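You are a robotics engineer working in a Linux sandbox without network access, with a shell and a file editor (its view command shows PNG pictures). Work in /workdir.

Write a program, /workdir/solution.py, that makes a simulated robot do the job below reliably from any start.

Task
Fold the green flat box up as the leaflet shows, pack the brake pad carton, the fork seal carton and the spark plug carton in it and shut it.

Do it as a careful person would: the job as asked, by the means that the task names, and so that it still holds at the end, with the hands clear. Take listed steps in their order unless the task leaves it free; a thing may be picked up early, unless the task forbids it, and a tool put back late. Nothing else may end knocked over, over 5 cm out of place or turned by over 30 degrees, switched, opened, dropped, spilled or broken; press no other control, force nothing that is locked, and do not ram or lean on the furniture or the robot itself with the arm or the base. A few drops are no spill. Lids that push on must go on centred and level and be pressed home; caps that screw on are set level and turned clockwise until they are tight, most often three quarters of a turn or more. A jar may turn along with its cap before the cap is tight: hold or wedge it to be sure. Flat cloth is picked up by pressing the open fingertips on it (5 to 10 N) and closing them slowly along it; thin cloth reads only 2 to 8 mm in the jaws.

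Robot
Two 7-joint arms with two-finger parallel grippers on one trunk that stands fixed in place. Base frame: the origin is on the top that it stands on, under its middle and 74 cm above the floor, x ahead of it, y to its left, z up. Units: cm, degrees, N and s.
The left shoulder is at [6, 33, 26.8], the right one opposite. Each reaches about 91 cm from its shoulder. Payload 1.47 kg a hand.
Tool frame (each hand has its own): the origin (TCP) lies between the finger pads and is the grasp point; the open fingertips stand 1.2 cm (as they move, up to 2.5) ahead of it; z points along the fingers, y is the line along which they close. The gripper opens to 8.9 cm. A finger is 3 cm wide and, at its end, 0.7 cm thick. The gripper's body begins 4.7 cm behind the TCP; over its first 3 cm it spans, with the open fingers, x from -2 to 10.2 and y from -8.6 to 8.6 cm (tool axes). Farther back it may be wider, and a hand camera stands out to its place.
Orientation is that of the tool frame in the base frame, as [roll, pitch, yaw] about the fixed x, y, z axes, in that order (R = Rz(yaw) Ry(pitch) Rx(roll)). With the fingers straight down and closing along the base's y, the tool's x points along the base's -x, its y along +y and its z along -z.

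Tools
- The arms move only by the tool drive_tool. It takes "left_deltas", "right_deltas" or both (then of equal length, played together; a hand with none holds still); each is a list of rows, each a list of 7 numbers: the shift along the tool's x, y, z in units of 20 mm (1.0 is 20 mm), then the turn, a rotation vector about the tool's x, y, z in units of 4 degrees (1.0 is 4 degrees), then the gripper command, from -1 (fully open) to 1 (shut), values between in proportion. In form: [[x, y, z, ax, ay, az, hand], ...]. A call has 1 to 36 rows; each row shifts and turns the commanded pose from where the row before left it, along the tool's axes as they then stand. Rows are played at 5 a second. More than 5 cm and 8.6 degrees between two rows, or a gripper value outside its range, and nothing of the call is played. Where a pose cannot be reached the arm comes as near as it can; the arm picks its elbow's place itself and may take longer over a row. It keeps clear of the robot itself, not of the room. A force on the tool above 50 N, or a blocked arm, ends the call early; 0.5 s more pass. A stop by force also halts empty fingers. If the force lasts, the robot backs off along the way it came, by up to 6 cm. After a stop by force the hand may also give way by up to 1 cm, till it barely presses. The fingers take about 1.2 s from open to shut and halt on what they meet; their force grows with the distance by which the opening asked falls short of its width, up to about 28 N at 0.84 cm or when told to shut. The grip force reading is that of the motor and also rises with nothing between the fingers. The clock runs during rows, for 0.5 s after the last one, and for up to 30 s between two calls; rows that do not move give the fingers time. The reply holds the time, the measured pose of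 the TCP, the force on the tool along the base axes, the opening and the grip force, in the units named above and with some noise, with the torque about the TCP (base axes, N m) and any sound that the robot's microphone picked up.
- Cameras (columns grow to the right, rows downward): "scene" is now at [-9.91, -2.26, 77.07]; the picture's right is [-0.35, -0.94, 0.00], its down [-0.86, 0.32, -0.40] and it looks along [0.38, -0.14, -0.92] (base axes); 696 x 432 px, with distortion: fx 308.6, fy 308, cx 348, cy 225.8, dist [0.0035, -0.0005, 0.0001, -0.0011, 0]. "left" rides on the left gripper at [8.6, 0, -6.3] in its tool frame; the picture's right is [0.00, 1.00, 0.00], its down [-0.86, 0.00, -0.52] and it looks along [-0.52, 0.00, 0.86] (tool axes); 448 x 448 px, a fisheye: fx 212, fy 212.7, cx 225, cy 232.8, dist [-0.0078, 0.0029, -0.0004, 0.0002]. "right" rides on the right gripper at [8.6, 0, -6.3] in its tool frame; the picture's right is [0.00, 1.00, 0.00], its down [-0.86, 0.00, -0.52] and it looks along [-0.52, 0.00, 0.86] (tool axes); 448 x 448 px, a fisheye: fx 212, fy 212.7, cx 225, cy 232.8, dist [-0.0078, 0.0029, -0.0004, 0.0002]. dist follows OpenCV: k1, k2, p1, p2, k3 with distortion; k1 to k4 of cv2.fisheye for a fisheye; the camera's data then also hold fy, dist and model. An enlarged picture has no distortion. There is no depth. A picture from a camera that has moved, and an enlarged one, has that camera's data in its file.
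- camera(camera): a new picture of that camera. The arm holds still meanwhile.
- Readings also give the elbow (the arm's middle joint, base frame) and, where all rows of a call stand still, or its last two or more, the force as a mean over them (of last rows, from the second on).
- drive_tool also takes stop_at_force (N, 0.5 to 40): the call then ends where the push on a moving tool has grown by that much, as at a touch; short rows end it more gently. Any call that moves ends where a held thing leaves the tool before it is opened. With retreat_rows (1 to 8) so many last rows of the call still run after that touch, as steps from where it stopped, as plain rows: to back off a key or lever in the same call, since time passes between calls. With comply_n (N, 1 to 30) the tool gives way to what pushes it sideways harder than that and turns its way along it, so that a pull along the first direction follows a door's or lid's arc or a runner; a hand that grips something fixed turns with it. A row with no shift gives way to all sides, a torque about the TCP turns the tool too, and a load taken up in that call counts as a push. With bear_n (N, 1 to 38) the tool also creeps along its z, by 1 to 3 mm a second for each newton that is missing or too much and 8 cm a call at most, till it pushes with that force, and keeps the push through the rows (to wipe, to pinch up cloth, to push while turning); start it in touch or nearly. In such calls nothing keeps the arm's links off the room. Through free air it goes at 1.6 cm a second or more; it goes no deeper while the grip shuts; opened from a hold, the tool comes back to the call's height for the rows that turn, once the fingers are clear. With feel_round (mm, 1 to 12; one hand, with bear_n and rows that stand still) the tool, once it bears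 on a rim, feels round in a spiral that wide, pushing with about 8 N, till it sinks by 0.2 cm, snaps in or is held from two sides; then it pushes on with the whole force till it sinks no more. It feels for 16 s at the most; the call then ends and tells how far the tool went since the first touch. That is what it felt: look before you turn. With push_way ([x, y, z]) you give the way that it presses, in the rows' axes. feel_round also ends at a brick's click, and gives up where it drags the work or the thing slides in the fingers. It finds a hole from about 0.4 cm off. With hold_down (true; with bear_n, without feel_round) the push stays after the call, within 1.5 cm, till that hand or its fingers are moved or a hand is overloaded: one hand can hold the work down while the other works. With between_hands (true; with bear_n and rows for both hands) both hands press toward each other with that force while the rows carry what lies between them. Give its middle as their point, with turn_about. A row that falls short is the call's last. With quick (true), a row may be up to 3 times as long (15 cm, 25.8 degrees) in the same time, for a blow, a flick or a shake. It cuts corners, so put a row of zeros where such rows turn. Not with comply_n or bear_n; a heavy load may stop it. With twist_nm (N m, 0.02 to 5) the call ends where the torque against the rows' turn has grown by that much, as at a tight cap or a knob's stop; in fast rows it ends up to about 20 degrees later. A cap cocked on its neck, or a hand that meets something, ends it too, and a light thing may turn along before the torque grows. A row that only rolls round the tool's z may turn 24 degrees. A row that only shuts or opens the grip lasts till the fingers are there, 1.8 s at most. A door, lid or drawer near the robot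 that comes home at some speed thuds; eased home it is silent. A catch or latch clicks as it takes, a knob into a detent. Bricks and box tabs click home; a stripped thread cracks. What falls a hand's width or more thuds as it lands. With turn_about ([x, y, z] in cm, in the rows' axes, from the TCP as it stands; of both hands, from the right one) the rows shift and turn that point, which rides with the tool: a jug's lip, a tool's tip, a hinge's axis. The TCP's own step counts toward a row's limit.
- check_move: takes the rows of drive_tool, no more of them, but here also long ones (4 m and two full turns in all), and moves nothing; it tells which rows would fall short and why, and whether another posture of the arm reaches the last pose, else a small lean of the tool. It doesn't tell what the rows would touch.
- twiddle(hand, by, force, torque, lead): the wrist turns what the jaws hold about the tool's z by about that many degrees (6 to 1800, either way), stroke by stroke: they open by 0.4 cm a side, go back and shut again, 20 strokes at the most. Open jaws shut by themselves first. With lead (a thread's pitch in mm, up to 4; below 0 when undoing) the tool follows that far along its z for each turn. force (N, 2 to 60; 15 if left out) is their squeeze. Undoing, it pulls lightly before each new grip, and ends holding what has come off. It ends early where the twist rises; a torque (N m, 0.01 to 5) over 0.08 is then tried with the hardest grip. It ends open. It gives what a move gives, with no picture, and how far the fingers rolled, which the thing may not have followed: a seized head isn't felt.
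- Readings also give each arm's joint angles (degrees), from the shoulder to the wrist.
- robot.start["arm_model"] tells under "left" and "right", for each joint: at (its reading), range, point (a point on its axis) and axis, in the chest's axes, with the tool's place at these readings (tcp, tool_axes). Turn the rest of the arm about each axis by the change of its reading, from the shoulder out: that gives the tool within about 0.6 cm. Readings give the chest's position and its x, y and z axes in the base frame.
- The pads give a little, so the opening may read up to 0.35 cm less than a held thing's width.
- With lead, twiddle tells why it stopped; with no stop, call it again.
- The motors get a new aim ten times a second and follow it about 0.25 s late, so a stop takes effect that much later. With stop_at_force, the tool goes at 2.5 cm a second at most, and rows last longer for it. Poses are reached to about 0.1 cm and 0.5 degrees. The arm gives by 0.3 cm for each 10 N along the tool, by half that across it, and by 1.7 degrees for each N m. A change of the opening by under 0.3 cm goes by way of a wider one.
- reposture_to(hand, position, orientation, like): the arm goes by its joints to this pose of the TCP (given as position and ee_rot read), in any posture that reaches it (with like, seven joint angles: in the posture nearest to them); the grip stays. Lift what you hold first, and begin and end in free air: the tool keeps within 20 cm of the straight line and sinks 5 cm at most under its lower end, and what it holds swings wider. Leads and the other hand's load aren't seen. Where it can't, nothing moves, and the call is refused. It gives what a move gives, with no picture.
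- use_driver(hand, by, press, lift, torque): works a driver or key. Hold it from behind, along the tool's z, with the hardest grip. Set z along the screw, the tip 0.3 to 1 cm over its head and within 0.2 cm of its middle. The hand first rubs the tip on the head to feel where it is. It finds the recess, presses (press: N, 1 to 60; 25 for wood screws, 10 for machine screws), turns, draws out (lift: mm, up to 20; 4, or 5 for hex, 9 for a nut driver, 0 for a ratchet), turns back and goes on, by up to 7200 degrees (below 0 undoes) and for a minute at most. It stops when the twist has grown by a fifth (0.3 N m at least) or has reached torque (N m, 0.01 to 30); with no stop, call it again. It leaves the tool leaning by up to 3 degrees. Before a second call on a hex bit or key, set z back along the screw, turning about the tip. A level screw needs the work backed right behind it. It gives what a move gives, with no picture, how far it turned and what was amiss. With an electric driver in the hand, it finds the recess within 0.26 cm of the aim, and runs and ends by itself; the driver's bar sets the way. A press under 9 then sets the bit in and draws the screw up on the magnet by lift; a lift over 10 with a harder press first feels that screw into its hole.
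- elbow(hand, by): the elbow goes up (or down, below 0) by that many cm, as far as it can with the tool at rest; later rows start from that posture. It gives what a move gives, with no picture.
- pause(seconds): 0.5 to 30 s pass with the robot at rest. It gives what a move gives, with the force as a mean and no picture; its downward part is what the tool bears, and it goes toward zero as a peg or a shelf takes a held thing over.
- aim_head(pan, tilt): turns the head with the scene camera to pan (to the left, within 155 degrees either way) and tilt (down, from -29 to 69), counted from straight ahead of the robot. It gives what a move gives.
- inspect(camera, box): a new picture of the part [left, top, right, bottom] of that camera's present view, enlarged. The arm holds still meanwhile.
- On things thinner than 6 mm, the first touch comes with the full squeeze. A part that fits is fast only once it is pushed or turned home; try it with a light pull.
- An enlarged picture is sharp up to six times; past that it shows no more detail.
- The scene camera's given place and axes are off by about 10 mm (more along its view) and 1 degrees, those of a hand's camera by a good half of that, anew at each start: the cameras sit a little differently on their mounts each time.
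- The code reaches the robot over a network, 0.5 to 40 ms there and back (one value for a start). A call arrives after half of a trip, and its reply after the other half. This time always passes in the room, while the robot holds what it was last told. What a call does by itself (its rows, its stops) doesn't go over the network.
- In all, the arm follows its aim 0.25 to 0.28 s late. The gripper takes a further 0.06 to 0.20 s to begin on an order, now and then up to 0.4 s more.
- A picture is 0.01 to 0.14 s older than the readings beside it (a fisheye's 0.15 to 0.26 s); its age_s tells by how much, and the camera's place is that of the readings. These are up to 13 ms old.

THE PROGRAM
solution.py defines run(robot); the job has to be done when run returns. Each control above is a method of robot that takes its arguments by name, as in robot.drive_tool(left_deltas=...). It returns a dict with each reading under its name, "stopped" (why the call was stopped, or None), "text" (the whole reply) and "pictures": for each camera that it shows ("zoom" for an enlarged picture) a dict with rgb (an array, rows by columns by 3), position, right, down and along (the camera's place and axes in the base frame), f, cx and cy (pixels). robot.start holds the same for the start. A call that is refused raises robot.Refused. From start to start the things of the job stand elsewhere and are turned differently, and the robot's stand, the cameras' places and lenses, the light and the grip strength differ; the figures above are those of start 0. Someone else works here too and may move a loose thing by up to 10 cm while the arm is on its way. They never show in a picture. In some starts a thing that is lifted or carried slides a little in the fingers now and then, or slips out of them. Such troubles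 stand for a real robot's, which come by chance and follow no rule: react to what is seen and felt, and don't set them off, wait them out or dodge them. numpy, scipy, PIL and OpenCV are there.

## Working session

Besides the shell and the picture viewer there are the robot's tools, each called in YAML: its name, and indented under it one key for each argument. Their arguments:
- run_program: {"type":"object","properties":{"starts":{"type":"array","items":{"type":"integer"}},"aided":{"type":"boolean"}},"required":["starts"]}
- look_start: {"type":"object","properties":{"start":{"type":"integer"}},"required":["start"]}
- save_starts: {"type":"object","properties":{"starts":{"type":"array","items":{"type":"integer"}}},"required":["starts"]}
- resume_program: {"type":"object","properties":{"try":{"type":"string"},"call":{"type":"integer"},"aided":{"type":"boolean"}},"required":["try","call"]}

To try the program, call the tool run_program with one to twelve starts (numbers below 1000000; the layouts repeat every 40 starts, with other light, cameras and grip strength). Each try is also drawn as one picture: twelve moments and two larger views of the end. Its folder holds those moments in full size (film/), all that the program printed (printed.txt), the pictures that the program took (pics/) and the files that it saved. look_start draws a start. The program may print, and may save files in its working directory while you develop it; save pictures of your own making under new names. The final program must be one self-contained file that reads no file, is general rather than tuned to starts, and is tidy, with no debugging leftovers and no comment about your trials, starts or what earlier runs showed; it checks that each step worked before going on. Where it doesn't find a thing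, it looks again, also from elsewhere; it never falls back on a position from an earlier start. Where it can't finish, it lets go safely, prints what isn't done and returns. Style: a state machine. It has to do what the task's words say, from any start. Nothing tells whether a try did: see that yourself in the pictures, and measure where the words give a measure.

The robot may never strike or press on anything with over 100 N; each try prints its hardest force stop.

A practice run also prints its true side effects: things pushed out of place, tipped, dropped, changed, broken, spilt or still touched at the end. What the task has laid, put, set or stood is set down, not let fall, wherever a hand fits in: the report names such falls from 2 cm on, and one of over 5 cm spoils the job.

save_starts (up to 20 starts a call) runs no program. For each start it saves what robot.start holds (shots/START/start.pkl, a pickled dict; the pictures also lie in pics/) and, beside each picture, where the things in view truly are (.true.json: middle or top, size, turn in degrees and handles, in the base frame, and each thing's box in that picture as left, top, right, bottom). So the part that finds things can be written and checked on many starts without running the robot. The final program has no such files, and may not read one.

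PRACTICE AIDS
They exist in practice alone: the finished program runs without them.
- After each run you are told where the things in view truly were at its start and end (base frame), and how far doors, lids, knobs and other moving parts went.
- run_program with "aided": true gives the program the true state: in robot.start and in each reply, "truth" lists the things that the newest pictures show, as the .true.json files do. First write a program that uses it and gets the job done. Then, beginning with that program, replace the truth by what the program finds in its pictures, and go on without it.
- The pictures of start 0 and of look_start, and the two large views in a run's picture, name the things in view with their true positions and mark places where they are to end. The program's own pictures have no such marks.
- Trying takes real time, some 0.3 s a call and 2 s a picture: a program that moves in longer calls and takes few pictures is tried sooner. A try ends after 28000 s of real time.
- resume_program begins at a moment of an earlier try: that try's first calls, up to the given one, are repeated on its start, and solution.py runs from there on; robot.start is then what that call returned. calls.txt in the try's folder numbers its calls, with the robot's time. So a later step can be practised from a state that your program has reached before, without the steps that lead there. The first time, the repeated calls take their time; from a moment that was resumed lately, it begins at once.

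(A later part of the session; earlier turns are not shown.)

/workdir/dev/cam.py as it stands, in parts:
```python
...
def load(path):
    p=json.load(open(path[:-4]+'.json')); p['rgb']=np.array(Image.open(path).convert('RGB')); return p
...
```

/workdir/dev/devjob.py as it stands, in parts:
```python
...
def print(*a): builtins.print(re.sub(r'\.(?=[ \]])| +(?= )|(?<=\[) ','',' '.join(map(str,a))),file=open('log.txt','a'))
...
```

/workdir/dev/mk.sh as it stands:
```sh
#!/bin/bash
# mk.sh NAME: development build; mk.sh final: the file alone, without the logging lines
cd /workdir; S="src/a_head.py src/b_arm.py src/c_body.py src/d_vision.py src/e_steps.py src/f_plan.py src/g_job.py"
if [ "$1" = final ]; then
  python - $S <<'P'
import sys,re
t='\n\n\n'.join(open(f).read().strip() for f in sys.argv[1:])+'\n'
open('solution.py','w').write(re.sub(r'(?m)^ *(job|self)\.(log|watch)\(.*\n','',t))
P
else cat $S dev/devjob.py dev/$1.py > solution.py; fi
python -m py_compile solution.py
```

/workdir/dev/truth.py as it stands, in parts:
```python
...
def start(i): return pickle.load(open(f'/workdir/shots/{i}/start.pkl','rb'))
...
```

View /workdir/view/inbox.png

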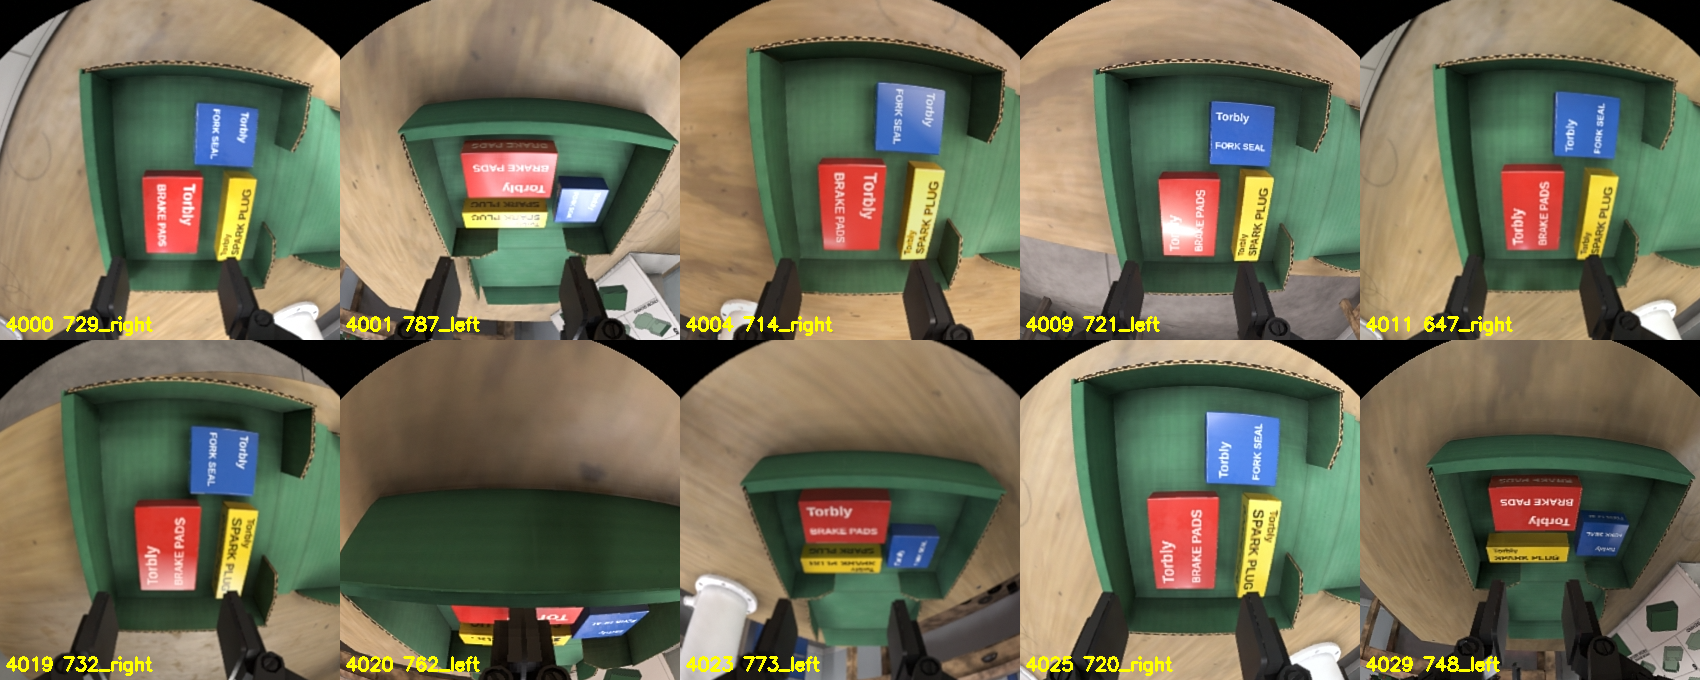

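View /workdir/runs/078_start4019/film.png

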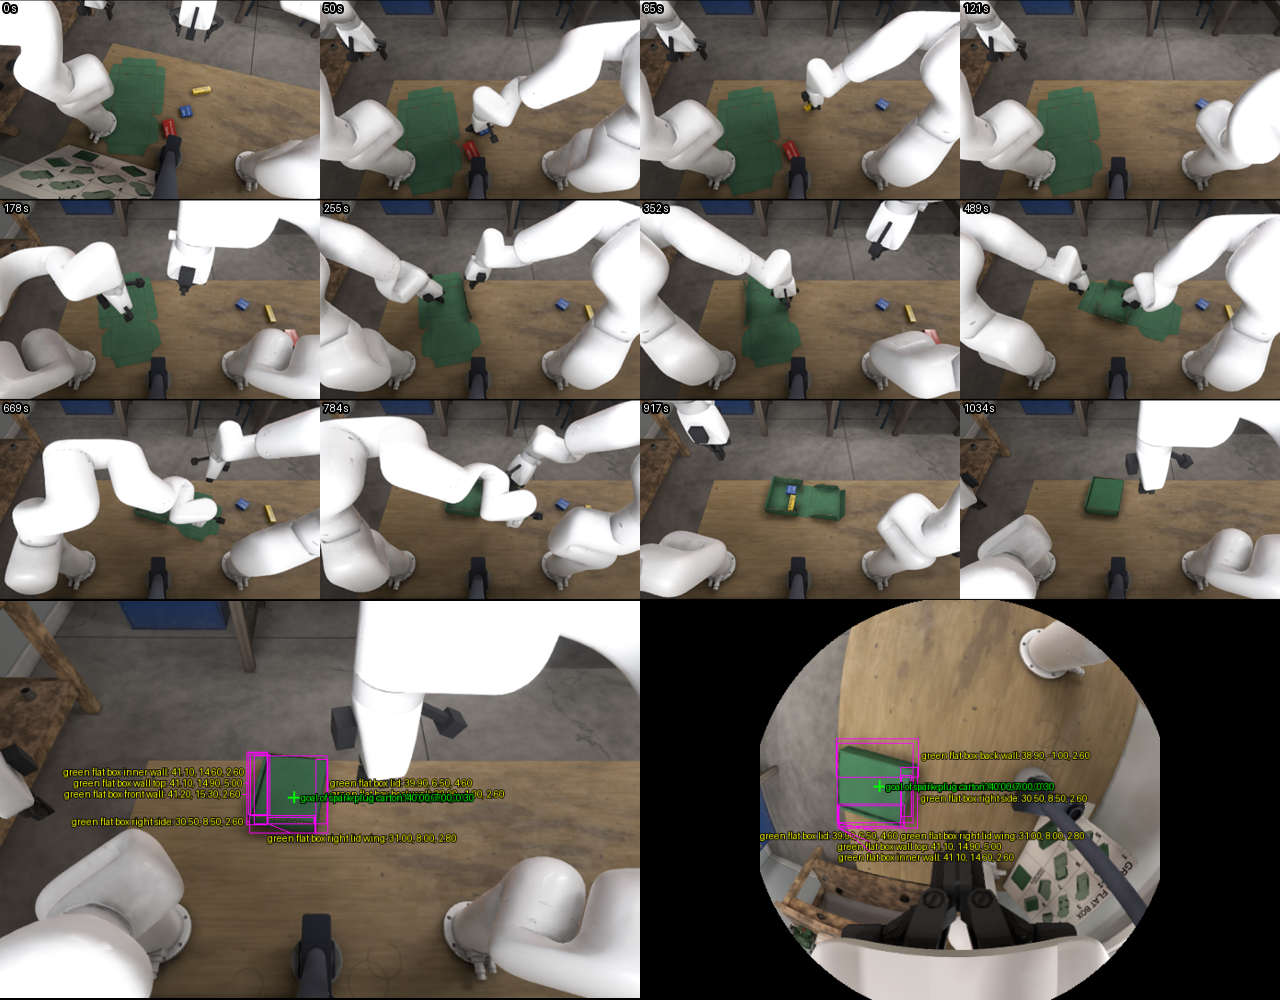

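```bash
cd /workdir; cat src/e_steps.py
```

```text
# ---------------------------------------------------------------- the steps of the leaflet

STIFFNESS = 14.     # of an arm across its tool, in N/cm
NOTCH = 0.7     # a step on the back of each finger lies this far behind its tip


def mirrored(half, z):
    """Points round an outline, of which the right half is given."""
    return along([(x, y, z) for x, y in half + [(-x, y) for x, y in half[::-1]] + half[:1]])


LID_OUTLINE = [(13.2, 18.3), (13.2, 26.2), (8.5, 28.2), (7.5, 32.2)]
FLAT = mirrored([(9.3, -18.4), (14.4, -13), (14.4, 13)] + LID_OUTLINE, 1)
SIDES_UP = mirrored([(9.3, -18.4), (11, -13.7), (11, 13)] + LID_OUTLINE, 1)
FRONT_UP = mirrored([(10, -8.5), (10, 13)] + LID_OUTLINE, 1)
WINGS_UP = mirrored([(10, -8.5), (10, 28.5)], 1)
RIM = along([(x, y, WALL) for x, y in ((4.3, EAR_Y), (SIDE_X, EAR_Y), (SIDE_X, -7.5), (-SIDE_X, -7.5),
                                       (-SIDE_X, EAR_Y), (-4.3, EAR_Y))])     # the top of the walls and the back ears


def placed(places, pose):
    """A pose of the box frame in the base frame, for one place of the box or many."""
    position, rotation, width = pose
    return to_base(places, position), turn(UP, np.asarray(places)[..., 2]) @ rotation, width


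def fingers_at(tip, rotation, width=0.):
    """The pose that puts the middle between the fingertips at a point."""
    return tip - rotation[..., 2] * finger_length(width), rotation, width


class Step:
    """One hand presses the card on the table while the other works."""
    name = ''
    hold = None                 # where the card is held
    away = 0.                   # the azimuth that leads from the work to the hold
    weight, brace = 18., 0.     # how hard the holding hand pushes down, and towards the work
    grounded = [vec(0, 0, 0)]   # points that need the table under them
    variants = (90, -90)        # ways of doing the step, such as the side that the working hand's camera is on
    result = {}                 # the fold angles that the step should leave
    enough = None               # the least progress that has to be seen afterwards

    def progress(self, angles):
        return angles[self.name]

    def shapes(self):
        """Fold angles that the step may leave, done or not."""
        return [{name: angle} for name in self.result for angle in np.arange(-35., 125, 6)]

    def needs_hold(self, angles):
        return True

    def bracing(self, place):
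        """The level push of the holding hand, in the base frame."""
        return -self.brace * heading(place[2] + self.away)

    def keys(self, variant):
        """The poses, in the box frame, that the working hand has to reach; the first is clear of the box."""
        raise NotImplementedError

    def pairs(self, variant):
        """Further poses of the working hand, each with the pose that the holding hand has then."""
        return []

    def holding(self, places, foot):
        """Attitudes for the holding hand: leaning away from the work, or towards its own arm."""
        away = places[:, 2] + self.away
        inward = wrap(azimuth(foot - to_base(places, self.hold)) - away)
        return [attitude(away + np.clip(inward, -swing, swing), lean, camera) for swing, lean, camera in
                ((45, 28, 180), (90, 45, 180), (0, 22, 90), (0, 22, -90), (75, 28, 90), (75, 28, -90))]


class Fold(Step):
    """Fold a panel that lies flat: prise its edge off the table, then push it over its crease."""
    lean, bulk = 18., TIP       # of the working hand, and from the middle of its tips to their edge
    grip, brace = 11., 5.       # the push against the panel's edge, and the share of it that the hold takes
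    prising = 0, 8, 16, 25, 34, 43      # far enough for the crease to take a set

    def __init__(self, name, crease, out, length, angle, hold):
        """The panel runs out from its crease towards an azimuth; it is bent to an angle from which it springs back."""
        self.name, self.crease, self.out, self.length, self.angle = name, vec(*crease, 0), out, length, angle
        self.hold, self.away, self.result = vec(*hold, CARD), out + 180, {name: 0.6 * (angle - 10)}
        self.enough = self.result[name] - 16
        self.grounded = [self.hold, self.crease + heading(out) * (length + 1.5)]

    def pose(self, variant, x, z, lean, width=0.):
        """Fingers with their innermost tip edge x out from the crease and z above the table."""
        out = heading(self.out)
        tip = self.crease + x * out + z * UP + (self.bulk + width / 2) * (out * cos(lean) - UP * sin(lean))
        return fingers_at(tip, attitude(self.out, lean, variant), width)

    def corner(self, job):
        """Where (x, z) the innermost tip edge of the working hand is."""
        tip = job.tip() - self.crease
        lean = np.degrees(np.arccos(-job.body.pose(job.stance.worker)[1][2, 2].clip(-1, 1)))
        return vec(tip @ heading(self.out) - self.bulk * cos(lean), tip[2] + self.bulk * sin(lean))

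    @staticmethod
    def arc(angle, radius):
        """Where a point of the panel's outer face is (x, z) at a fold angle."""
        return vec(radius * cos(angle) + CARD / 2 * sin(angle), CARD / 2 * (1 - cos(angle)) + radius * sin(angle))

    def edge(self, angle):
        """Where the panel's edge is (x, z) while it is prised up."""
        return self.arc(angle, self.length)

    def notched(self, edge):
        """Where the tip is (x, z) when the panel's edge sits firmly in the notch on the finger's back."""
        return np.maximum(edge * (1 - 0.4 / norm(edge)) - NOTCH * vec(sin(self.lean), cos(self.lean)), [-99, 0.45])

    def path(self):
        """The way (x, z) of the tip that folds the panel."""
        under = [self.notched(self.edge(angle)) for angle in (28, 40, 55)]
        return under + [self.arc(angle, self.length - 1) for angle in np.linspace(70, self.angle, 7)]

    def keys(self, variant):
        path = self.path()
        return [self.pose(variant, self.length + 1.2, CLEAR, 0), self.pose(variant, self.length + 1.2, 0, 0),
                self.pose(variant, self.length + 1.2, 0.5, self.lean),
                self.pose(variant, *max(path, key=lambda point: point[1]), self.lean),
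                self.pose(variant, *path[-1], self.lean)]

    def bite(self, job):
        """Wedge a corner of the shut fingers against the panel's edge and lift it by friction; tells if it slipped."""
        body, hand = job.body, job.stance.worker
        inward = -heading(self.out + job.place[2])
        position, rotation, _ = self.pose(job.stance.variant, self.length + 1.2, 0, 0)
        rotation = turn(heading(self.out + 90), -2) @ turn(heading(self.out), -2) @ turn(UP, 3) @ rotation
        job.approach([(position + 0.6 * UP, rotation, 0.)])
        job.work([(position - 0.1 * UP, rotation, 0.)], 0.15)
        body.press(hand, [(-UP, 3)])
        body.shift(hand, 1.2 * inward, 0.4)
        body.press(hand, [(-UP, 3), (inward, self.grip)], 1.8)
        job.log('edge')
        if -body.force(hand) @ inward < 5:      # the edge stands off the table already
            return False
        for last, angle in zip(self.prising, self.prising[1:]):
            x, z = self.edge(angle) - self.edge(last)
            more = np.clip((self.grip + body.force(hand) @ inward) / STIFFNESS, -0.2, 0.4)
            body.shift(hand, z * UP + (more + 0.1 - x) * inward, 0.3)
            if -body.force(hand) @ inward < 1.5:
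                job.log(f'lost {angle}')
                return last < 25
        job.log('prised')
        return False

    def ease_off(self, job):
        """Let the panel sink back gently."""
        x, z = self.corner(job)
        way = [(0, max(0.4, z / 2.5)), (1.2, 0.6)] if x > self.length - 1 else [(1.2, max(z, 0.6))]
        job.work([self.pose(job.stance.variant, self.length + out, height, 0) for out, height in way], 0.4)

    def resisted(self, job):
        """Whether the panel pushes back on the fingers, as it does when they hold it folded."""
        job.body.call('pause', seconds=1)
        force = np.array(job.body.reading[job.stance.worker + '_mean force'])
        back = heading(self.out + job.place[2]) * sin(self.angle) - UP * cos(self.angle)
        job.log(f'felt {force @ back:.1f}')
        return force @ back > 1.5

    def prise(self, job):
        """Leave the panel's edge standing off the table; tells if that seemed to work."""
        slipped = self.bite(job)
        self.ease_off(job)
        return not slipped

    def sweep(self, job):
        """Get the fingers under the panel and take it along its path."""
        variant, path = job.stance.variant, self.path()
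        job.approach([self.pose(variant, self.length + 1.2, 0.9, self.lean)])
        job.log('set')
        job.work([self.pose(variant, self.length + x, z, self.lean) for x, z in ((0.7, 0.3), (-0.4, 0.4))], 0.3)
        job.work([self.pose(variant, *point, self.lean) for point in path[:3]], 0.7)
        job.work([self.pose(variant, *point, self.lean) for point in path[3:]])

    def lift(self, job):
        """Prise and sweep until the panel is felt to have come along."""
        variant = job.stance.variant
        job.work([self.pose(variant, self.length + 1.2, CLEAR, 0)], 3)
        for again in range(4):
            if again:
                job.steady(self)
            if not self.prise(job):
                continue
            self.sweep(job)
            if self.resisted(job):
                return
            job.work([self.pose(variant, *self.path()[-1] + [0.5, 2], self.lean),
                      self.pose(variant, 2, CLEAR + 2, self.lean),
                      self.pose(variant, self.length + 2, CLEAR + 2, 0)], 3)
        raise Trouble(f'the {self.name} did not come off the table')

    def perform(self, job):
        variant = job.stance.variant
        self.lift(job)
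        x, z = np.clip(self.path()[-1] - self.corner(job), -0.5, 0.5)
        job.body.shift(job.stance.worker, x * heading(self.out + job.place[2]) + z * UP, 0.3)
        job.body.call('pause', seconds=5)
        job.log('held')
        back = [self.arc(angle, self.length - 0.5) for angle in np.linspace(self.angle - 15, self.angle / 2 - 3, 5)]
        job.work([self.pose(variant, *point, self.lean) for point in back + [vec(back[-1][0] + 1.4, CLEAR)]], 2)
        job.log('left')


class Ear(Step):
    """Sweep an ear of a raised side round its upright crease."""
    variants, weight = (0, 90, 180, -90), 10.

    def __init__(self, name, side, end):
        """Side and end are the signs of the ear's X and Y."""
        self.name, self.mirror = name, vec(side, end, 0)
        self.angle, self.enough = (164, 82) if end > 0 else (150, 69)   # a back ear that sticks out jams the back wall
        self.result = {name: 0.61 * (self.angle - 10)}
        self.hold, self.away = vec(-2 * side, -2 * end, CARD), azimuth(-self.mirror)

    def pose(self, variant, angle, z=1.5):
        """Shut fingers against the ear's outer face at a fold angle."""
        rotation = attitude(variant)
        crease = vec(SIDE_X + 0.3, EAR_Y, 0) * self.mirror
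        outward, behind = heading(angle + 90.) * self.mirror, heading(angle) * self.mirror
        bulk = np.abs(behind @ rotation[:, :2]) @ [1.5, 1.3] + CARD / 2
        return fingers_at(crease + 3.3 * outward + bulk * behind + z * UP, rotation)

    def keys(self, variant):
        return [self.pose(variant, -52, CLEAR), self.pose(variant, -52), self.pose(variant, self.angle)]

    def perform(self, job):
        variant, start = job.stance.variant, min(-52, job.card.angles[self.name] - 32)
        job.approach([self.pose(variant, start, z) for z in (CLEAR, 1.5)])
        job.work([self.pose(variant, angle) for angle in np.linspace(-30, self.angle, 12)], 1.8)
        job.body.call('pause', seconds=4)
        job.log('held')
        job.work([self.pose(variant, angle) for angle in np.linspace(self.angle - 20, 65, 4)]
                 + [self.pose(variant, 65, CLEAR)], 3)
        job.log('left')


class Front(Fold):
    """Raise the front wall, roll its inner half over the ears and pinch the tabs into their slots."""
    grip, prising = 10., (0, 6, 14, 23, 33, 43, 48)
    curled, rolled = (52, 55, 45), (90, 78, 101)    # the three folds as they spring back, and before the tabs are home

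    def __init__(self):
        super().__init__('front wall', (0, -WALL_Y), -90., 10.05, 160, (0, 3))
        self.result = dict.fromkeys(('front wall', 'wall top', 'inner wall'), 90.)
        self.enough = None      # the tabs are heard and the wall is felt

    def holding(self, places, foot):
        leaning = [attitude(places[:, 2] + self.away, 32, camera) for camera in (90, -90)]
        return leaning + super().holding(places, foot)

    def shapes(self):
        shapes = *itertools.product((1, 12, 26, 44, 52), (1, 20, 55), (1, 36, 52)), (90, 90, 90)
        return [dict(zip(self.result, shape)) for shape in shapes if shape[2] <= shape[1]]

    def edge(self, angle):
        return self.arc(min(angle, 4 + angle / 10), WALL) + self.arc(angle, self.length - WALL)

    def path(self):
        curling = [self.notched(self.edge(angle)) for angle in (20, 32, 44, 56)]
        raising = [self.notched(self.arc(angle, 8.9)) for angle in (45, 58)]
        raising += [self.arc(angle, 8) for angle in (72, 86, 100)]
        return curling + raising + [vec(-2.7, 7.8), vec(-3.5, 7), vec(-3.5, 6)]

    def prise(self, job):
        """A second bite is needed before a finger fits well under the edge."""
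        return super().prise(job) and super().prise(job)

    def astride(self, variant, x, z, width, lean=38):
        """Open fingers with the tip of the outer pad at (x, z)."""
        return self.pose(variant, x - (width + TIP) * cos(lean), z + (width + TIP) * sin(lean), lean, width)

    def rolling(self, variant):
        """The outer finger keeps the front wall upright while the inner one turns the inner wall down."""
        return [self.astride(variant, -0.05, z, width, lean) for z, width, lean in
                ((4.4, 3.7, 46), (4.1, 3.7, 38), (3.4, 3.7, 28), (3.3, 3.35, 18), (3.2, 3., 8),
                 (2.9, 2.55, 0), (2, 2.55, 0), (1.1, 2.55, 0))]

    def keys(self, variant):
        return super().keys(variant) + [self.pose(variant, -4.3, 3, 2), self.astride(variant, 3.8, 2.2, 8.5),
                                        self.astride(variant, 0, 4.4, 8.5, 46), self.rolling(variant)[-1]]

    def curl(self, job):
        """Give all three creases a set, so that the open fingers can span the wall."""
        variant = job.stance.variant
        self.lift(job)
        for x, z, lean in ((-3.4, 5.2, 18), (-3.3, 4.4, 14), (-4.5, 3.7, 8), (-4.3, 3.0, 2), (-4.1, 2.4, 0)):
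            job.work([self.pose(variant, x, z, lean)], 0.6)
            if job.body.force(job.stance.worker)[2] > 20:
                break
        job.log('shut')
        job.work([self.pose(variant, x, z, 14) for x, z in ((-3.8, 4.5), (-3, 7.5), (-1, 10), (1, 11.5))], 1.5)
        job.card.angles.update(zip(self.result, self.curled))
        job.log('released')

    def roll(self, job):
        """Pinch the inner wall against the front wall and drag it down; tells if it got there."""
        body, hand, variant = job.body, job.stance.worker, job.stance.variant
        job.approach([self.astride(variant, 8, 9.5, 8.5), self.astride(variant, 3.8, 2.2, 8.5)], 2)
        job.work([self.astride(variant, -0.05, 4.4, 8.5, 46)], 1)
        job.log('up')
        for pose in self.rolling(variant):
            job.work([pose], 1.5)
            job.log('roll')
            if body.opening(hand) > pose[2] + 1.2:
                return False
        job.work([self.astride(variant, 0.1, 1.1, 1.3, 0)])
        for width in (0.5, 0.):
            job.work([self.pose(variant, -0.35 - TIP - width / 2, 1.1, 0, width)])
            body.call('pause', seconds=1)
            job.log('pinched')
            if body.opening(hand) < 1.1:
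                break
        else:
            return False
        body.press(hand, [(-UP, 19)], 0.8)
        job.log('dragged')
        return True

    def release(self, job):
        """Open the fingers outwards, so that the wall cannot stay wedged between them, and lift them."""
        body, hand = job.body, job.stance.worker
        outwards = body.aim[hand][0] + 1.5 * heading(self.out + job.place[2])
        body.move(hand, [(outwards, None, min(OPEN, body.opening(hand) + 5))])
        body.rise(hand, 2)

    def press_top(self, job, x):
        """Press on the top of the wall, so far from its middle; tells if it was firm."""
        body, hand = job.body, job.stance.worker
        above = [self.pose(job.stance.variant, -0.55 - TIP, z, 0) for z in (CLEAR + 1, 5.8, 5.1)]
        above = [(position + [x, 0, 0], *rest) for position, *rest in above]
        job.approach(above[:2])
        job.work(above[2:], 0.2)
        firm = body.press(hand, [(-UP, 10)], 0.8) and job.weigh(hand, 30)
        job.log(f'top {firm} {body.clicks}')
        body.rise(hand, 2)
        return firm

    def perform(self, job):
        body = job.body
        if job.card.angles[self.name] < 38 and not body.clicks:
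            self.curl(job)
        for _ in range(6):
            try:
                rolled = body.clicks >= 2 or self.roll(job)
            finally:
                self.release(job)
            job.log(f'left {rolled} {body.clicks}')
            job.card.angles.update(zip(self.result, self.rolled if rolled else self.curled))
            job.steady(self)
            if rolled or job.card.angles[self.name] > 80:
                for x in (0, 4, -4):
                    if not self.press_top(job, x):
                        body.clicks = 0
                    if body.clicks != 1:
                        break
            if body.clicks >= 2:
                return
        raise Trouble('the tabs of the front wall did not click')


class Pack(Step):
    """Lay the cartons on the box's floor."""
    name = 'cartons'

    def keys(self, variant):
        return [fingers_at(vec(x, 0, z), attitude(variant), 7) for x, z in ((0, CLEAR + 3), (-5, 1), (5, 1))]


class Lid(Fold):
    """Raise the back wall, and bring the lid down while the other hand tucks its flap in."""
    variants = (1, -1)      # the wing that is used
    lean, bulk, brace = 15., 1.5, 0.

    def __init__(self):
        super().__init__('lid', (0, WALL_Y), 90., FLAP_Y - WALL_Y + CARD / 2, 110, (2.7, -2.6))
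        self.hold[2] += 2.2     # on the brake pad carton
        self.result, self.enough = {'back wall': 90., 'lid': 88., 'lid flap': 80.}, 172

    def progress(self, angles):
        return angles['back wall'] + angles['lid']

    def shapes(self):
        return [dict(zip(self.result, (wall, lid, 80 if lid > 70 else 62)))
                for wall in np.arange(1., 95, 8) for lid in np.arange(1., 95, 8)
                if (lid < 60 if wall < 55 else 45 < lid < wall + 30)]     # sprung back, or held by the wings

    def needs_hold(self, angles):
        return angles['back wall'] < min(10 + angles['lid'], 30)

    def pose(self, variant, x, z, lean, width=0.):
        return super().pose(0, x, z, lean, width)

    def holding(self, places, foot):
        return [attitude(places[:, 2] - 90, 20)]

    @staticmethod
    def by_wing(side, wall, lid, width, short=0.):
        """Fingers astride a wing, with the back wall and the lid at fold angles, drawn back by so much."""
        tip, rotation = vec(side * WING_X, 20.5, 1.5), attitude(90, 20 - min(wall + lid, 42))
        for y, angle in ((LID_Y, lid), (WALL_Y, wall)):
            hinge = vec(0, y, CARD / 2)
            tip = hinge + turn([1, 0, 0], angle) @ (tip - hinge)
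        return fingers_at(tip - short * rotation[:, 2], rotation, width)

    @staticmethod
    def in_front(y, z, lean=0.):
        """The holding hand before the box, with the edge of its tips that is next to the lid at (y, z)."""
        return fingers_at(vec(0, y - 1.5 * cos(lean), z - 1.5 * sin(lean)), attitude(-90, lean))

    def over(self, angle, radius):
        """Fingers on the lid, once the back wall stands; the lid is shut at 180 degrees."""
        x, z = vec(0, WALL) + self.arc(angle, radius)
        heel = 3 * max(0, sin(self.lean) - cos(self.lean) * sin(angle))     # a level lid meets the tips' other edge
        return self.pose(0, x, z + heel, self.lean)

    def path(self):
        below = 2.8 * vec(sin(self.lean), cos(self.lean))
        return [self.edge(angle) - below for angle in np.linspace(12, 72, 7)] + [self.arc(84, 17.6)]

    def keys(self, variant):
        return [self.by_wing(variant, 0, 0, 3, CLEAR), self.by_wing(variant, 0, 0, 0),
                self.by_wing(variant, 60, -18, 0), self.pose(variant, self.length + 2.5, 1.5, self.lean)]

    def pairs(self, variant):
        return [(self.over(110, 12), self.in_front(-7.1, 5.5, 20)), (self.over(172, 8), self.in_front(-7, 5.3, 8)),
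                (self.over(180, 11), self.in_front(-11, 6.4, 8))]

    def crease_wall(self, job):
        """Lift the lid by a wing until the back wall's crease has a set."""
        side, start = job.stance.variant, vec(job.card.angles['back wall'], job.card.angles['lid'])
        job.approach([self.by_wing(side, *start, 3.2, short) for short in (CLEAR, 3.5)])
        job.work([self.by_wing(side, *start, width) for width in (3.2, 0)], 1.5)
        job.watch('pinched')
        job.work([self.by_wing(side, *start * (1 - wall / 60) + (wall, lid), 0)
                  for wall, lid in ((15, 0), (30, -3), (45, -10), (60, -18))])
        job.body.call('pause', seconds=2)
        job.log('wall')
        job.work([self.by_wing(side, wall, lid, 0) for wall, lid in ((48, -8), (36, -2))])
        job.work([self.by_wing(side, 36, -2, 3.2, short) for short in (0, CLEAR)], 2)
        job.card.angles.update({'back wall': 16., 'lid': -1.})
        job.log('let go')

    def stand_on_wall(self, job, poses):
        """Bring the holding hand down on the top of the front wall."""
        body, holder = job.body, OTHER[job.stance.worker]
        poses = [placed(job.place, pose) for pose in poses]
        body.move(holder, [(position + body.lag(holder), *rest) for position, *rest in poses], 0.6)
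        body.shift(holder, -0.6 * UP, 0.15)
        body.press(holder, [(-UP, 14)], 1.)
        job.log('on wall', holder)

    def step_back(self, job, poses):
        """Take the holding hand off what it stands on."""
        holder = OTHER[job.stance.worker]
        job.body.shift(holder, 0.8 * UP)
        job.body.move(holder, [placed(job.place, pose) for pose in poses])

    def bring_over(self, job):
        """Push the lid up from behind until it leans over the box."""
        body, slope = job.body, min(self.progress(job.card.angles), 92)
        body.level = 19.
        body.shift(OTHER[job.stance.worker], 4 * UP)
        self.step_back(job, [self.in_front(-7.1, 7.5, 20)])
        self.stand_on_wall(job, [self.in_front(-7.1, 5.85, 20)])
        job.work([self.pose(0, self.length + 2.5, z, self.lean) for z in (19, 1.5)], 3)
        if slope < 72:
            job.work([self.pose(0, *point, self.lean) for point in self.path()], 1.5)
            onwards = (96, 12.8), (110, 12), (122, 9.5), (135, 7)
        else:   # with a set in the lid's crease, the back wall has to stand first, or the wings meet the back ears
            job.work([self.pose(0, x, z, self.lean + 10) for x, z in ((5, 2), (2, 3), (0.5, 3.8), (0.5, 4.8))])
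            onwards = (slope + 33, 1), (slope + 45, 3), (slope + 50, 5), (slope + 55, 7)
        job.log('raised')
        job.card.angles.update({'back wall': 48., 'lid': 30.})      # where they would spring back to
        job.work([self.over(*point) for point in onwards], 0.5, stop_at_force=20)
        job.log('135')

    def tuck(self, job):
        """Lower the lid while the other hand bends the flap in; tells if the flap got within the front wall."""
        self.step_back(job, [self.in_front(-10.4, 6.6, 20), self.in_front(-10.4, 6.4)])
        job.approach([self.over(147, 6.5), self.over(154, 6.2)], 0.6)
        job.work([self.over(159, 6)], 0.3)
        job.watch('157')
        self.stand_on_wall(job, [self.in_front(-9, 6.3), self.in_front(-6.85, 5.65, 8)])
        job.watch('tucked')
        for angle, radius in ((162, 6), (165, 6.1), (168, 6.3), (171, 6.6), (174, 7)):
            job.work([self.over(angle, radius)], 0.3)
            job.log(f'{angle}')
            if norm(job.body.force(job.stance.worker)) > 20:
                break
        job.watch('entered')
        if angle < 168:
            job.work([self.over(155, 6), self.over(140, 6.5), self.over(110, 8)], 0.6)
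        self.step_back(job, [self.in_front(-11, 6.4, 8)])
        job.log('alone')
        return angle >= 168

    def perform(self, job):
        body, hand, angles = job.body, job.stance.worker, job.card.angles
        if job.held:
            self.crease_wall(job)
        if min(angles['back wall'], angles['lid']) < 70:
            self.bring_over(job)
            if not self.tuck(job):
                raise Trouble('the flap of the lid is caught')
            job.work([self.over(178, 7)], 0.3)
            job.log('178')
        else:
            self.step_back(job, [self.in_front(-11, 13, 8)])
            job.approach([self.over(140, 11), self.over(160, 10)])
        for radius in (9.5, 11):
            job.work([self.over(177, radius)], 0.5)
        body.press(hand, [(-UP, 12)], 1.2)
        down = job.tip()[2] < WALL + 0.8
        body.call('pause', seconds=3)
        job.log('pressed')
        body.shift(hand, UP, 0.3)
        body.shift(hand, 3 * UP, 0.6)
        body.level = 10.
        job.let_go()
        body.call('pause', seconds=3)
        job.watch('left')
        if not down:
            raise Trouble('the lid did not go down')


STAGES = [  # the card's outline before each stage, and the stage's steps, whose order is free
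    (FLAT, [Fold('left side', (-SIDE_X, 0), 180., WALL, 152, (2, 0)),
            Fold('right side', (SIDE_X, 0), 0., WALL, 152, (-2, 0))]),
    (SIDES_UP, [Ear('left front ear', -1, -1), Ear('right front ear', 1, -1),
                Ear('left back ear', -1, 1), Ear('right back ear', 1, 1)]),
    (SIDES_UP, [Front()]),
    (FRONT_UP, [Fold('left lid wing', (-WING_X, 22.2), 180., 4., 163, (2, 21)),
                Fold('right lid wing', (WING_X, 22.2), 0., 4., 163, (-2, 21)),
                Fold('lid flap', (0, FLAP_Y), 90., 3.96, 106, (0, 18))]),
    (WINGS_UP, [Pack()]),
    (WINGS_UP, [Lid()])]
STEPS = [step for _, steps in STAGES for step in steps]


def outline_before(step):
    return next(outline for outline, steps in STAGES if step in steps)
```

```bash
cd /workdir; python - <<'P'
import json,glob
d='runs/078_start4020'
L=[l.split() for l in open(d+'/calls.txt')]
t0=0; out=''
for l in L:
    n,t,k=int(l[0]),float(l[1]),l[3]
    if 85<n<230:
        s={'drive_tool':'d','pause':'p','camera':'C','reposture_to':'R'}[k]
        if k=='camera':
            f=glob.glob(f'{d}/pics/{n:03d}_*.json')
            out+=f" C{n}@{t:.0f}"+(f"{f[0].split('_')[-1][0]}{[round(x) for x in json.load(open(f[0]))['position']]}" if f else '?')+'\n'
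        elif k!='pause': out+=f' {s}{t-t0:.1f}'+(f'({n})' if t-t0>2.4 else '')
    t0=t
print(out); print(L[-3:]); print(sorted(glob.glob(d+'/pics/7[4-9]*.png')))
P
```

```text
 C87@144?
 d1.7 d2.7(89) d1.8 d0.7 d0.7 d0.7 d0.8 d5.7(95) d1.3 C98@161?
 d1.5 d2.7(100) d1.8 d0.7 d6.9(103) d1.3 C106@177?
 d1.4 d2.8(108) d1.8 d0.7 d6.3(111) d1.2 C114@192?
 R2.3 C117@195?
 d1.2 d2.8(119) d1.7 d0.7 d0.7 d4.0(123) d1.3 C126@209?
 R2.2 R1.6 C130@214?
 R2.9(131) C133@217?
 R2.9(134) R1.0 C137@222r[46, -26, 18]
 R1.9 R2.5(139) C141@228?
 R2.9(142) C144@232?
 R2.9(145) C147@236r[44, -18, 18]
 R3.8(148) R2.0 R1.1 R1.7 C153@245?
 C154@245?
 d5.2(155) d2.8(156) d1.7 d0.9 d0.9 d0.7 C162@258?
 C163@258?
 d0.9 d1.6 d1.7 d1.3 d0.7 d0.8 d0.7 d1.1 d1.1 d1.1 d1.2 d1.1 d2.5(176) d1.3 d1.9 d1.8 d2.1 d0.9 d2.3 C186@292?
 C187@292l[32, -17, 8]
 d3.3(188) R1.4 R2.0 C192@300?
 d1.2 d2.4(194) d2.1 d2.9(196) d2.3 d1.1 C200@313?
 R2.5(201) R1.3 R2.0 C205@320?
 C206@320?
 d1.4 d2.7(208) d1.7 d0.9 d0.9 d0.8 C214@329r[51, -27, 17]
 C215@329?
 d1.4 d1.5 d1.3 d1.2 d0.7 d0.7 d0.7 d0.7 d1.2 d1.1 d1.7 d0.7 C229@343r[45, -12, 18]

[['762', '1067.5', 's', 'camera'], ['763', '1075.1', 's', 'reposture_to'], ['764', '1076.3', 's', 'reposture_to']]
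['runs/078_start4020/pics/742_right.png', 'runs/078_start4020/pics/749_right.png', 'runs/078_start4020/pics/753_left.png', 'runs/078_start4020/pics/754_right.png', 'runs/078_start4020/pics/762_left.png', 'runs/078_start4020/pics/763_right.png']
```

```bash
cd /workdir; ls dev; cat dev/devjob.py; cat dev/full.py 2>/dev/null; cmp solution.py old/solution_078.py && echo same; stat -c '%y %n' runs/078_*/film.png
```

```text
b1.py
b2.py
b3.py
cam.py
devjob.py
e1.py
e2.py
e3.py
e4.py
e5.py
e6.py
ed.py
fake.py
g1.py
g2.py
g3.py
h1.py
inbox.py
kin.py
leaf.py
leafcheck.py
lib0.py
lid.py
look.py
mk.sh
mkp.sh
mkr.py
mont.py
none.py
p1.py
p2.py
p3.py
p4.py
pano.py
plan31.py
plan8.py
plot.py
probe.py
r1.py
raketest.py
rooms.py
stands.py
surv.py
t1.py
tplan.py
truth.py
vis.py
import pickle,time
T0=time.time()
np.set_printoptions(precision=1, suppress=True, linewidth=220)
import builtins
def print(*a): builtins.print(re.sub(r'\.(?=[ \]])| +(?= )|(?<=\[) ','',' '.join(map(str,a))),file=open('log.txt','a'))
def short(n): return ''.join(w[0] for w in n.split()).upper()
_fc=find_carton
def find_carton(views,c,centre,reach,level,**k):
    p,q=_fc(views,c,centre,reach,level,**k); t=JOB.T.get(c.name); print(f'   carton {c.colour} r{reach} q{q:.2f}',p,t and ('err',(p-JOB.at(c.name))[:2],t['centre'][2],t['tilt'])); return p,q
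class Dev(Job):
    last={}; n=0; MAXCALLS=1500; MAXTIME=5000
    def __init__(s,robot):
        global JOB; JOB=s
        super().__init__(robot); s.T={}; s.note(robot.start); call=s.body.call; s.shots=0
        def c(tool,**k):
            r=call(tool,**k); s.note(r); s.n+=1
            if s.n>s.MAXCALLS or time.time()-T0>s.MAXTIME: print('LIMIT',s.n,time.time()-T0); raise SystemExit('too many calls')
            if r.get('stopped'): print('   STOP',r['stopped'][8:].replace('the force on the tool ','').replace('(the readings are from after the stop)','').split(';')[0][:80])
            for l in r['text'].split('\n'):
                if 'out of reach' in l or not l.startswith(('left','right','clock','chest','head','taken','stopped','stops')): print('   TEXT',l[:140])
            if r.get('pictures'):
                pickle.dump(dict(pictures=r['pictures'],truth=dict(s.T),now=r.get('truth'),reading={k:v for k,v in s.body.reading.items() if k not in('pictures','truth')},done=[x.name for x in s.done],place=s.place,angles=dict(s.card.angles),mounts=s.eyes.mounts,model={k:v for k,v in robot.start.items() if k not in('pictures','truth')}),open(f'shot{s.shots:03d}.pkl','wb')); s.shots+=1
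            return r
        s.body.call=c; fit=s.eyes.fit_card; gauge=s.card.gauge
        def f(views,place,angles,rough):
            q=fit(views,place,angles,rough); b=s.T.get('green flat box')
            print(f'   fit#{s.shots} n{len(views)} q{q:.2f}',s.place if rough or not b else '',b and f"err{from_base(s.place,vec(*b['centre']))[:2]} {wrap(s.place[2]-b['yaw']):.1f}" or ''); return q
        def g(views,shapes):
            ok=gauge(views,shapes); print('   gauge',ok,' '.join(f"{short(n)} {s.card.angles[n]:.0f}/{s.T.get('green flat box '+n,{}).get('now',0):.0f}" for n in shapes[0])); return ok
        s.eyes.fit_card=f; s.card.gauge=g
    def note(s,r):
        for t in r.get('truth') or []: s.T[t['name']]=t
    def at(s,n): t=s.T[n]; return vec(*t['centre'][:2],t['yaw'])
    def survey(s):
        n=super().survey(); r=s.body.room; print('room',r.yaw,r.low,r.high,r.leaflet,f'real {time.time()-T0:.0f}s')
        pickle.dump(dict(room=(r.yaw,r.low,r.high,r.leaflet),place=s.place,cartons=[c.place for c in s.cartons],start={k:v for k,v in s.body.robot.start.items() if k not in('pictures','truth')}),open('survey.pkl','wb')); return n
    def plan(s):
        n=super().plan()
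        print(f"t{s.body.reading['clock']:.0f} r{time.time()-T0:.0f} #{s.n} ==",n.__name__,s.step and s.step.name,s.place,s.agenda[0][1][-1] if n==s.slide else ''); return n
    def watch(s,tag):
        if tag=='pinched':
            c=to_base(s.place,vec(0,6,0)); s.body.call('aim_head',pan=float(azimuth(c)),tilt=float(min(68,np.degrees(np.arctan2(72,norm(c))))))
        elif tag in('tucked','left'): s.body.call('camera',camera='scene')
        s.log(tag)
    def angles(s):
        b=s.T.get('green flat box')
        return f"d{from_base(s.place,vec(*b['centre']))[:2].round(1)} t{b['tilt']} "+' '.join(f"{short(n[15:])}={t['now']:.0f}" for n,t in sorted(s.T.items()) if 'now' in t and abs(t['now']-s.last.get(n,0))>1.5 and not s.last.update({n:t['now']})) if b else ''
    def log(s,tag,other=None):
        h=s.stance.worker; R=turn(UP,-s.place[2])
        if other:
            p,Q=s.body.pose(other); tag+=str(from_base(s.place,p+Q[:,2]*2.45-Q[:,0]*1.5).round(1))
        print(f"  {tag:8s} t{s.body.reading['clock']:.0f} {h[0]} tip{s.tip().round(1)} F{(R@s.body.force(h)).round(0)} H{(R@s.body.force(OTHER[h])).round(0)} w{s.body.opening(h):.1f} | ".replace(' w0.0','')+s.angles().replace(' t0 ',' '))
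def run(robot):
    import traceback
    try: Dev(robot).run()
    except Exception: print(traceback.format_exc()); raise
same
1970-01-01 00:00:00.000000000 +0000 runs/078_start4000/film.png
1970-01-01 00:00:00.000000000 +0000 runs/078_start4001/film.png
1970-01-01 00:00:00.000000000 +0000 runs/078_start4004/film.png
1970-01-01 00:00:00.000000000 +0000 runs/078_start4009/film.png
1970-01-01 00:00:00.000000000 +0000 runs/078_start4011/film.png
1970-01-01 00:00:00.000000000 +0000 runs/078_start4019/film.png
1970-01-01 00:00:00.000000000 +0000 runs/078_start4020/film.png
1970-01-01 00:00:00.000000000 +0000 runs/078_start4023/film.png
1970-01-01 00:00:00.000000000 +0000 runs/078_start4025/film.png
1970-01-01 00:00:00.000000000 +0000 runs/078_start4029/film.png
```

```bash
cd /workdir; cat > solution.py <<'P'
def run(robot):
    print(robot.start.get('stopped'))
    print([(k, robot.start[k]) for k in ('clock', 'left_position', 'left_force', 'right_position', 'right_ee_rot', 'right_force')])
P
```

```text
(no output)
```

resume_program:
  try: "078_start4020"
  call: 95

```text
start 4020: the program ran to its end; ended at 158 s after 0 calls; force stops 0; side effects: order box is still touched; picture: runs/079_start4020/film.png
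truly, at the start (base frame, cm): green flat box middle [49.0, -57.3, 0.2], turned -18.0 degrees; brake pad carton middle [38.7, -23.0, 1.1], turned -147.0 degrees; green flat box inside top [49.0, -57.2, 0.3], turned -18.0 degrees; fork seal carton middle [48.4, -16.6, 1.0], turned 126.0 degrees; spark plug carton middle [28.7, -37.1, 1.2], turned 131.0 degrees; green flat box left side middle [37.5, -53.6, 0.2], turned to 0.0 degrees (shut 90.0, open 0.0); green flat box left back ear middle [40.7, -43.6, 0.2], turned to 0.0 degrees (shut 90.0, open 0.0); box leaflet middle [77.3, -21.1, 13.3], turned -47.0 degrees; green flat box lid flap middle [58.2, -28.5, 0.2], turned to 0.0 degrees (shut 90.0, open 0.0); green flat box left front ear middle [34.2, -63.9, 0.2], turned to -0.0 degrees (shut 90.0, open 0.0); green flat box back wall middle [52.2, -47.2, 0.2], turned to -0.0 degrees (shut 90.0, open 0.0); green flat box left lid wing middle [44.9, -34.0, 0.2], turned to 0.0 degrees (shut 90.0, open 0.0); green flat box lid middle [55.3, -37.7, 0.2], turned to 0.0 degrees (shut 90.0, open 0.0); green flat box front wall middle [45.7, -67.4, 0.2], turned to -0.0 degrees (shut 90.0, open 0.0); green flat box wall top middle [44.9, -70.0, 0.2], turned to -0.0 degrees (shut 90.0, open 0.0); green flat box inner wall middle [44.1, -72.5, 0.2], turned to 0.0 degrees (shut 90.0, open 0.0)
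truly, at the end (base frame, cm): green flat box middle [42.9, -50.8, 0.2], turned -18.0 degrees; brake pad carton middle [75.7, -48.0, 1.1], turned 0.0 degrees; green flat box inside top [42.9, -50.7, 0.3], turned -18.0 degrees; fork seal carton middle [14.3, 9.0, 1.0], turned 180.0 degrees; spark plug carton middle [27.3, 23.6, 1.2], turned 135.0 degrees; green flat box back wall middle [46.2, -40.8, 0.2], turned to 0.1 degrees (shut 90.0, open 0.0); green flat box left back ear middle [34.7, -37.1, 0.2], turned to 0.1 degrees (shut 90.0, open 0.0); green flat box left side middle [31.4, -47.1, 0.2], turned to 0.1 degrees (shut 90.0, open 0.0); green flat box lid middle [49.3, -31.2, 0.2], turned to -0.0 degrees (shut 90.0, open 0.0); green flat box right back ear middle [57.6, -44.6, 0.2], turned to 0.1 degrees (shut 90.0, open 0.0); green flat box left lid wing middle [38.9, -27.5, 0.2], turned to 0.1 degrees (shut 90.0, open 0.0); green flat box right side middle [54.3, -54.6, 0.2], turned to 0.1 degrees (shut 90.0, open 0.0); green flat box front wall middle [39.6, -60.9, 0.2], turned to 0.1 degrees (shut 90.0, open 0.0); green flat box right lid wing middle [59.9, -34.4, 0.2], turned to 0.0 degrees (shut 90.0, open 0.0); green flat box left front ear middle [28.1, -57.3, 0.2], turned to -0.0 degrees (shut 90.0, open 0.0); green flat box wall top middle [38.7, -63.5, 0.2], turned to -0.0 degrees (shut 90.0, open 0.0)
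truly, parts that move: green flat box left side turns from 90 (shut) to 0 (open) degrees: 0 at the start, 0 to 0.1 on the way, 0.1 at the end; green flat box left back ear turns from 90 (shut) to 0 (open) degrees: 0 at the start, 0 to 0.1 on the way, 0.1 at the end; green flat box lid flap turns from 90 (shut) to 0 (open) degrees: 0 at the start, 0 to 0 on the way, 0 at the end; green flat box left front ear turns from 90 (shut) to 0 (open) degrees: -0 at the start, -0 to -0 on the way, -0 at the end; green flat box back wall turns from 90 (shut) to 0 (open) degrees: -0 at the start, -0 to 0.1 on the way, 0.1 at the end; green flat box left lid wing turns from 90 (shut) to 0 (open) degrees: 0 at the start, 0 to 0.1 on the way, 0.1 at the end; green flat box lid turns from 90 (shut) to 0 (open) degrees: 0 at the start, 0 to 0 on the way, -0 at the end; green flat box front wall turns from 90 (shut) to 0 (open) degrees: -0 at the start, -0 to 0.1 on the way, 0.1 at the end
None
[('clock', 158.5), ('left_position', [31.53, 18.23, 49.89]), ('left_force', [0.7, 0.4, 0.8]), ('right_position', [42.12, -42.9, 2.73]), ('right_ee_rot', [-179.9, -1.0, -29.7]), ('right_force', [3.1, -4.3, 11.6])]
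```

```bash
cd /workdir; cat dev/none.py; bash dev/mk.sh none; tail -5 solution.py
```

```text
def run(robot):
    import traceback
    try: Dev(robot).run()
    except Exception: print(traceback.format_exc()); raise
```

run_program:
  starts: [4020]
  aided: true

```text
start 4020: the program ran to its end; ended at 1258 s after 894 calls; force stops 0; side effects: none; picture: runs/080_start4020/film.png
truly, at the start (base frame, cm): green flat box middle [49.0, -57.3, 0.2], turned -18.0 degrees; brake pad carton middle [38.7, -23.0, 1.1], turned -147.0 degrees; green flat box inside top [49.0, -57.2, 0.3], turned -18.0 degrees; fork seal carton middle [48.4, -16.6, 1.0], turned 126.0 degrees; spark plug carton middle [28.7, -37.1, 1.2], turned 131.0 degrees; green flat box left side middle [37.5, -53.6, 0.2], turned to 0.0 degrees (shut 90.0, open 0.0); green flat box left back ear middle [40.7, -43.6, 0.2], turned to 0.0 degrees (shut 90.0, open 0.0); box leaflet middle [77.3, -21.1, 13.3], turned -47.0 degrees; green flat box lid flap middle [58.2, -28.5, 0.2], turned to 0.0 degrees (shut 90.0, open 0.0); green flat box left front ear middle [34.2, -63.9, 0.2], turned to -0.0 degrees (shut 90.0, open 0.0); green flat box back wall middle [52.2, -47.2, 0.2], turned to -0.0 degrees (shut 90.0, open 0.0); green flat box left lid wing middle [44.9, -34.0, 0.2], turned to 0.0 degrees (shut 90.0, open 0.0); green flat box lid middle [55.3, -37.7, 0.2], turned to 0.0 degrees (shut 90.0, open 0.0); green flat box front wall middle [45.7, -67.4, 0.2], turned to -0.0 degrees (shut 90.0, open 0.0); green flat box wall top middle [44.9, -70.0, 0.2], turned to -0.0 degrees (shut 90.0, open 0.0); green flat box inner wall middle [44.1, -72.5, 0.2], turned to 0.0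 degrees (shut 90.0, open 0.0)
truly, at the end (base frame, cm): green flat box middle [30.2, -20.4, 0.2], turned -127.0 degrees; green flat box inside top [30.3, -20.5, 0.3], turned -127.0 degrees; green flat box right side middle [24.4, -28.2, 2.6], turned to 89.7 degrees (shut 90.0, open 0.0); green flat box lid middle [30.7, -20.8, 4.6], turned to 94.9 degrees (shut 90.0, open 0.0); green flat box back wall middle [36.8, -25.4, 2.6], turned to 87.5 degrees (shut 90.0, open 0.0); green flat box wall top middle [23.8, -15.7, 5.0], turned to 89.8 degrees (shut 90.0, open 0.0); green flat box lid flap middle [24.5, -16.2, 2.3], turned to 84.7 degrees (shut 90.0, open 0.0); green flat box inner wall middle [24.2, -16.0, 2.6], turned to 89.4 degrees (shut 90.0, open 0.0); green flat box front wall middle [23.6, -15.5, 2.6], turned to 89.4 degrees (shut 90.0, open 0.0); green flat box left side middle [35.9, -12.7, 2.6], turned to 89.7 degrees (shut 90.0, open 0.0)
truly, parts that move: green flat box left side turns from 90 (shut) to 0 (open) degrees: 0 at the start, 0 to 147.5 on the way, 89.7 at the end; green flat box left back ear turns from 90 (shut) to 0 (open) degrees: 0 at the start, -31.1 to 164.4 on the way, 89.5 at the end; green flat box lid flap turns from 90 (shut) to 0 (open) degrees: 0 at the start, 0 to 111.4 on the way, 84.7 at the end; green flat box left front ear turns from 90 (shut) to 0 (open) degrees: -0 at the start, -31.1 to 144.5 on the way, 90.1 at the end; green flat box back wall turns from 90 (shut) to 0 (open) degrees: -0 at the start, -0.3 to 90.6 on the way, 87.5 at the end; green flat box left lid wing turns from 90 (shut) to 0 (open) degrees: 0 at the start, 0 to 158.9 on the way, 90.4 at the end; green flat box lid turns from 90 (shut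) to 0 (open) degrees: 0 at the start, -8.9 to 95 on the way, 94.9 at the end; green flat box front wall turns from 90 (shut) to 0 (open) degrees: -0 at the start, -0 to 90.7 on the way, 89.4 at the end
```

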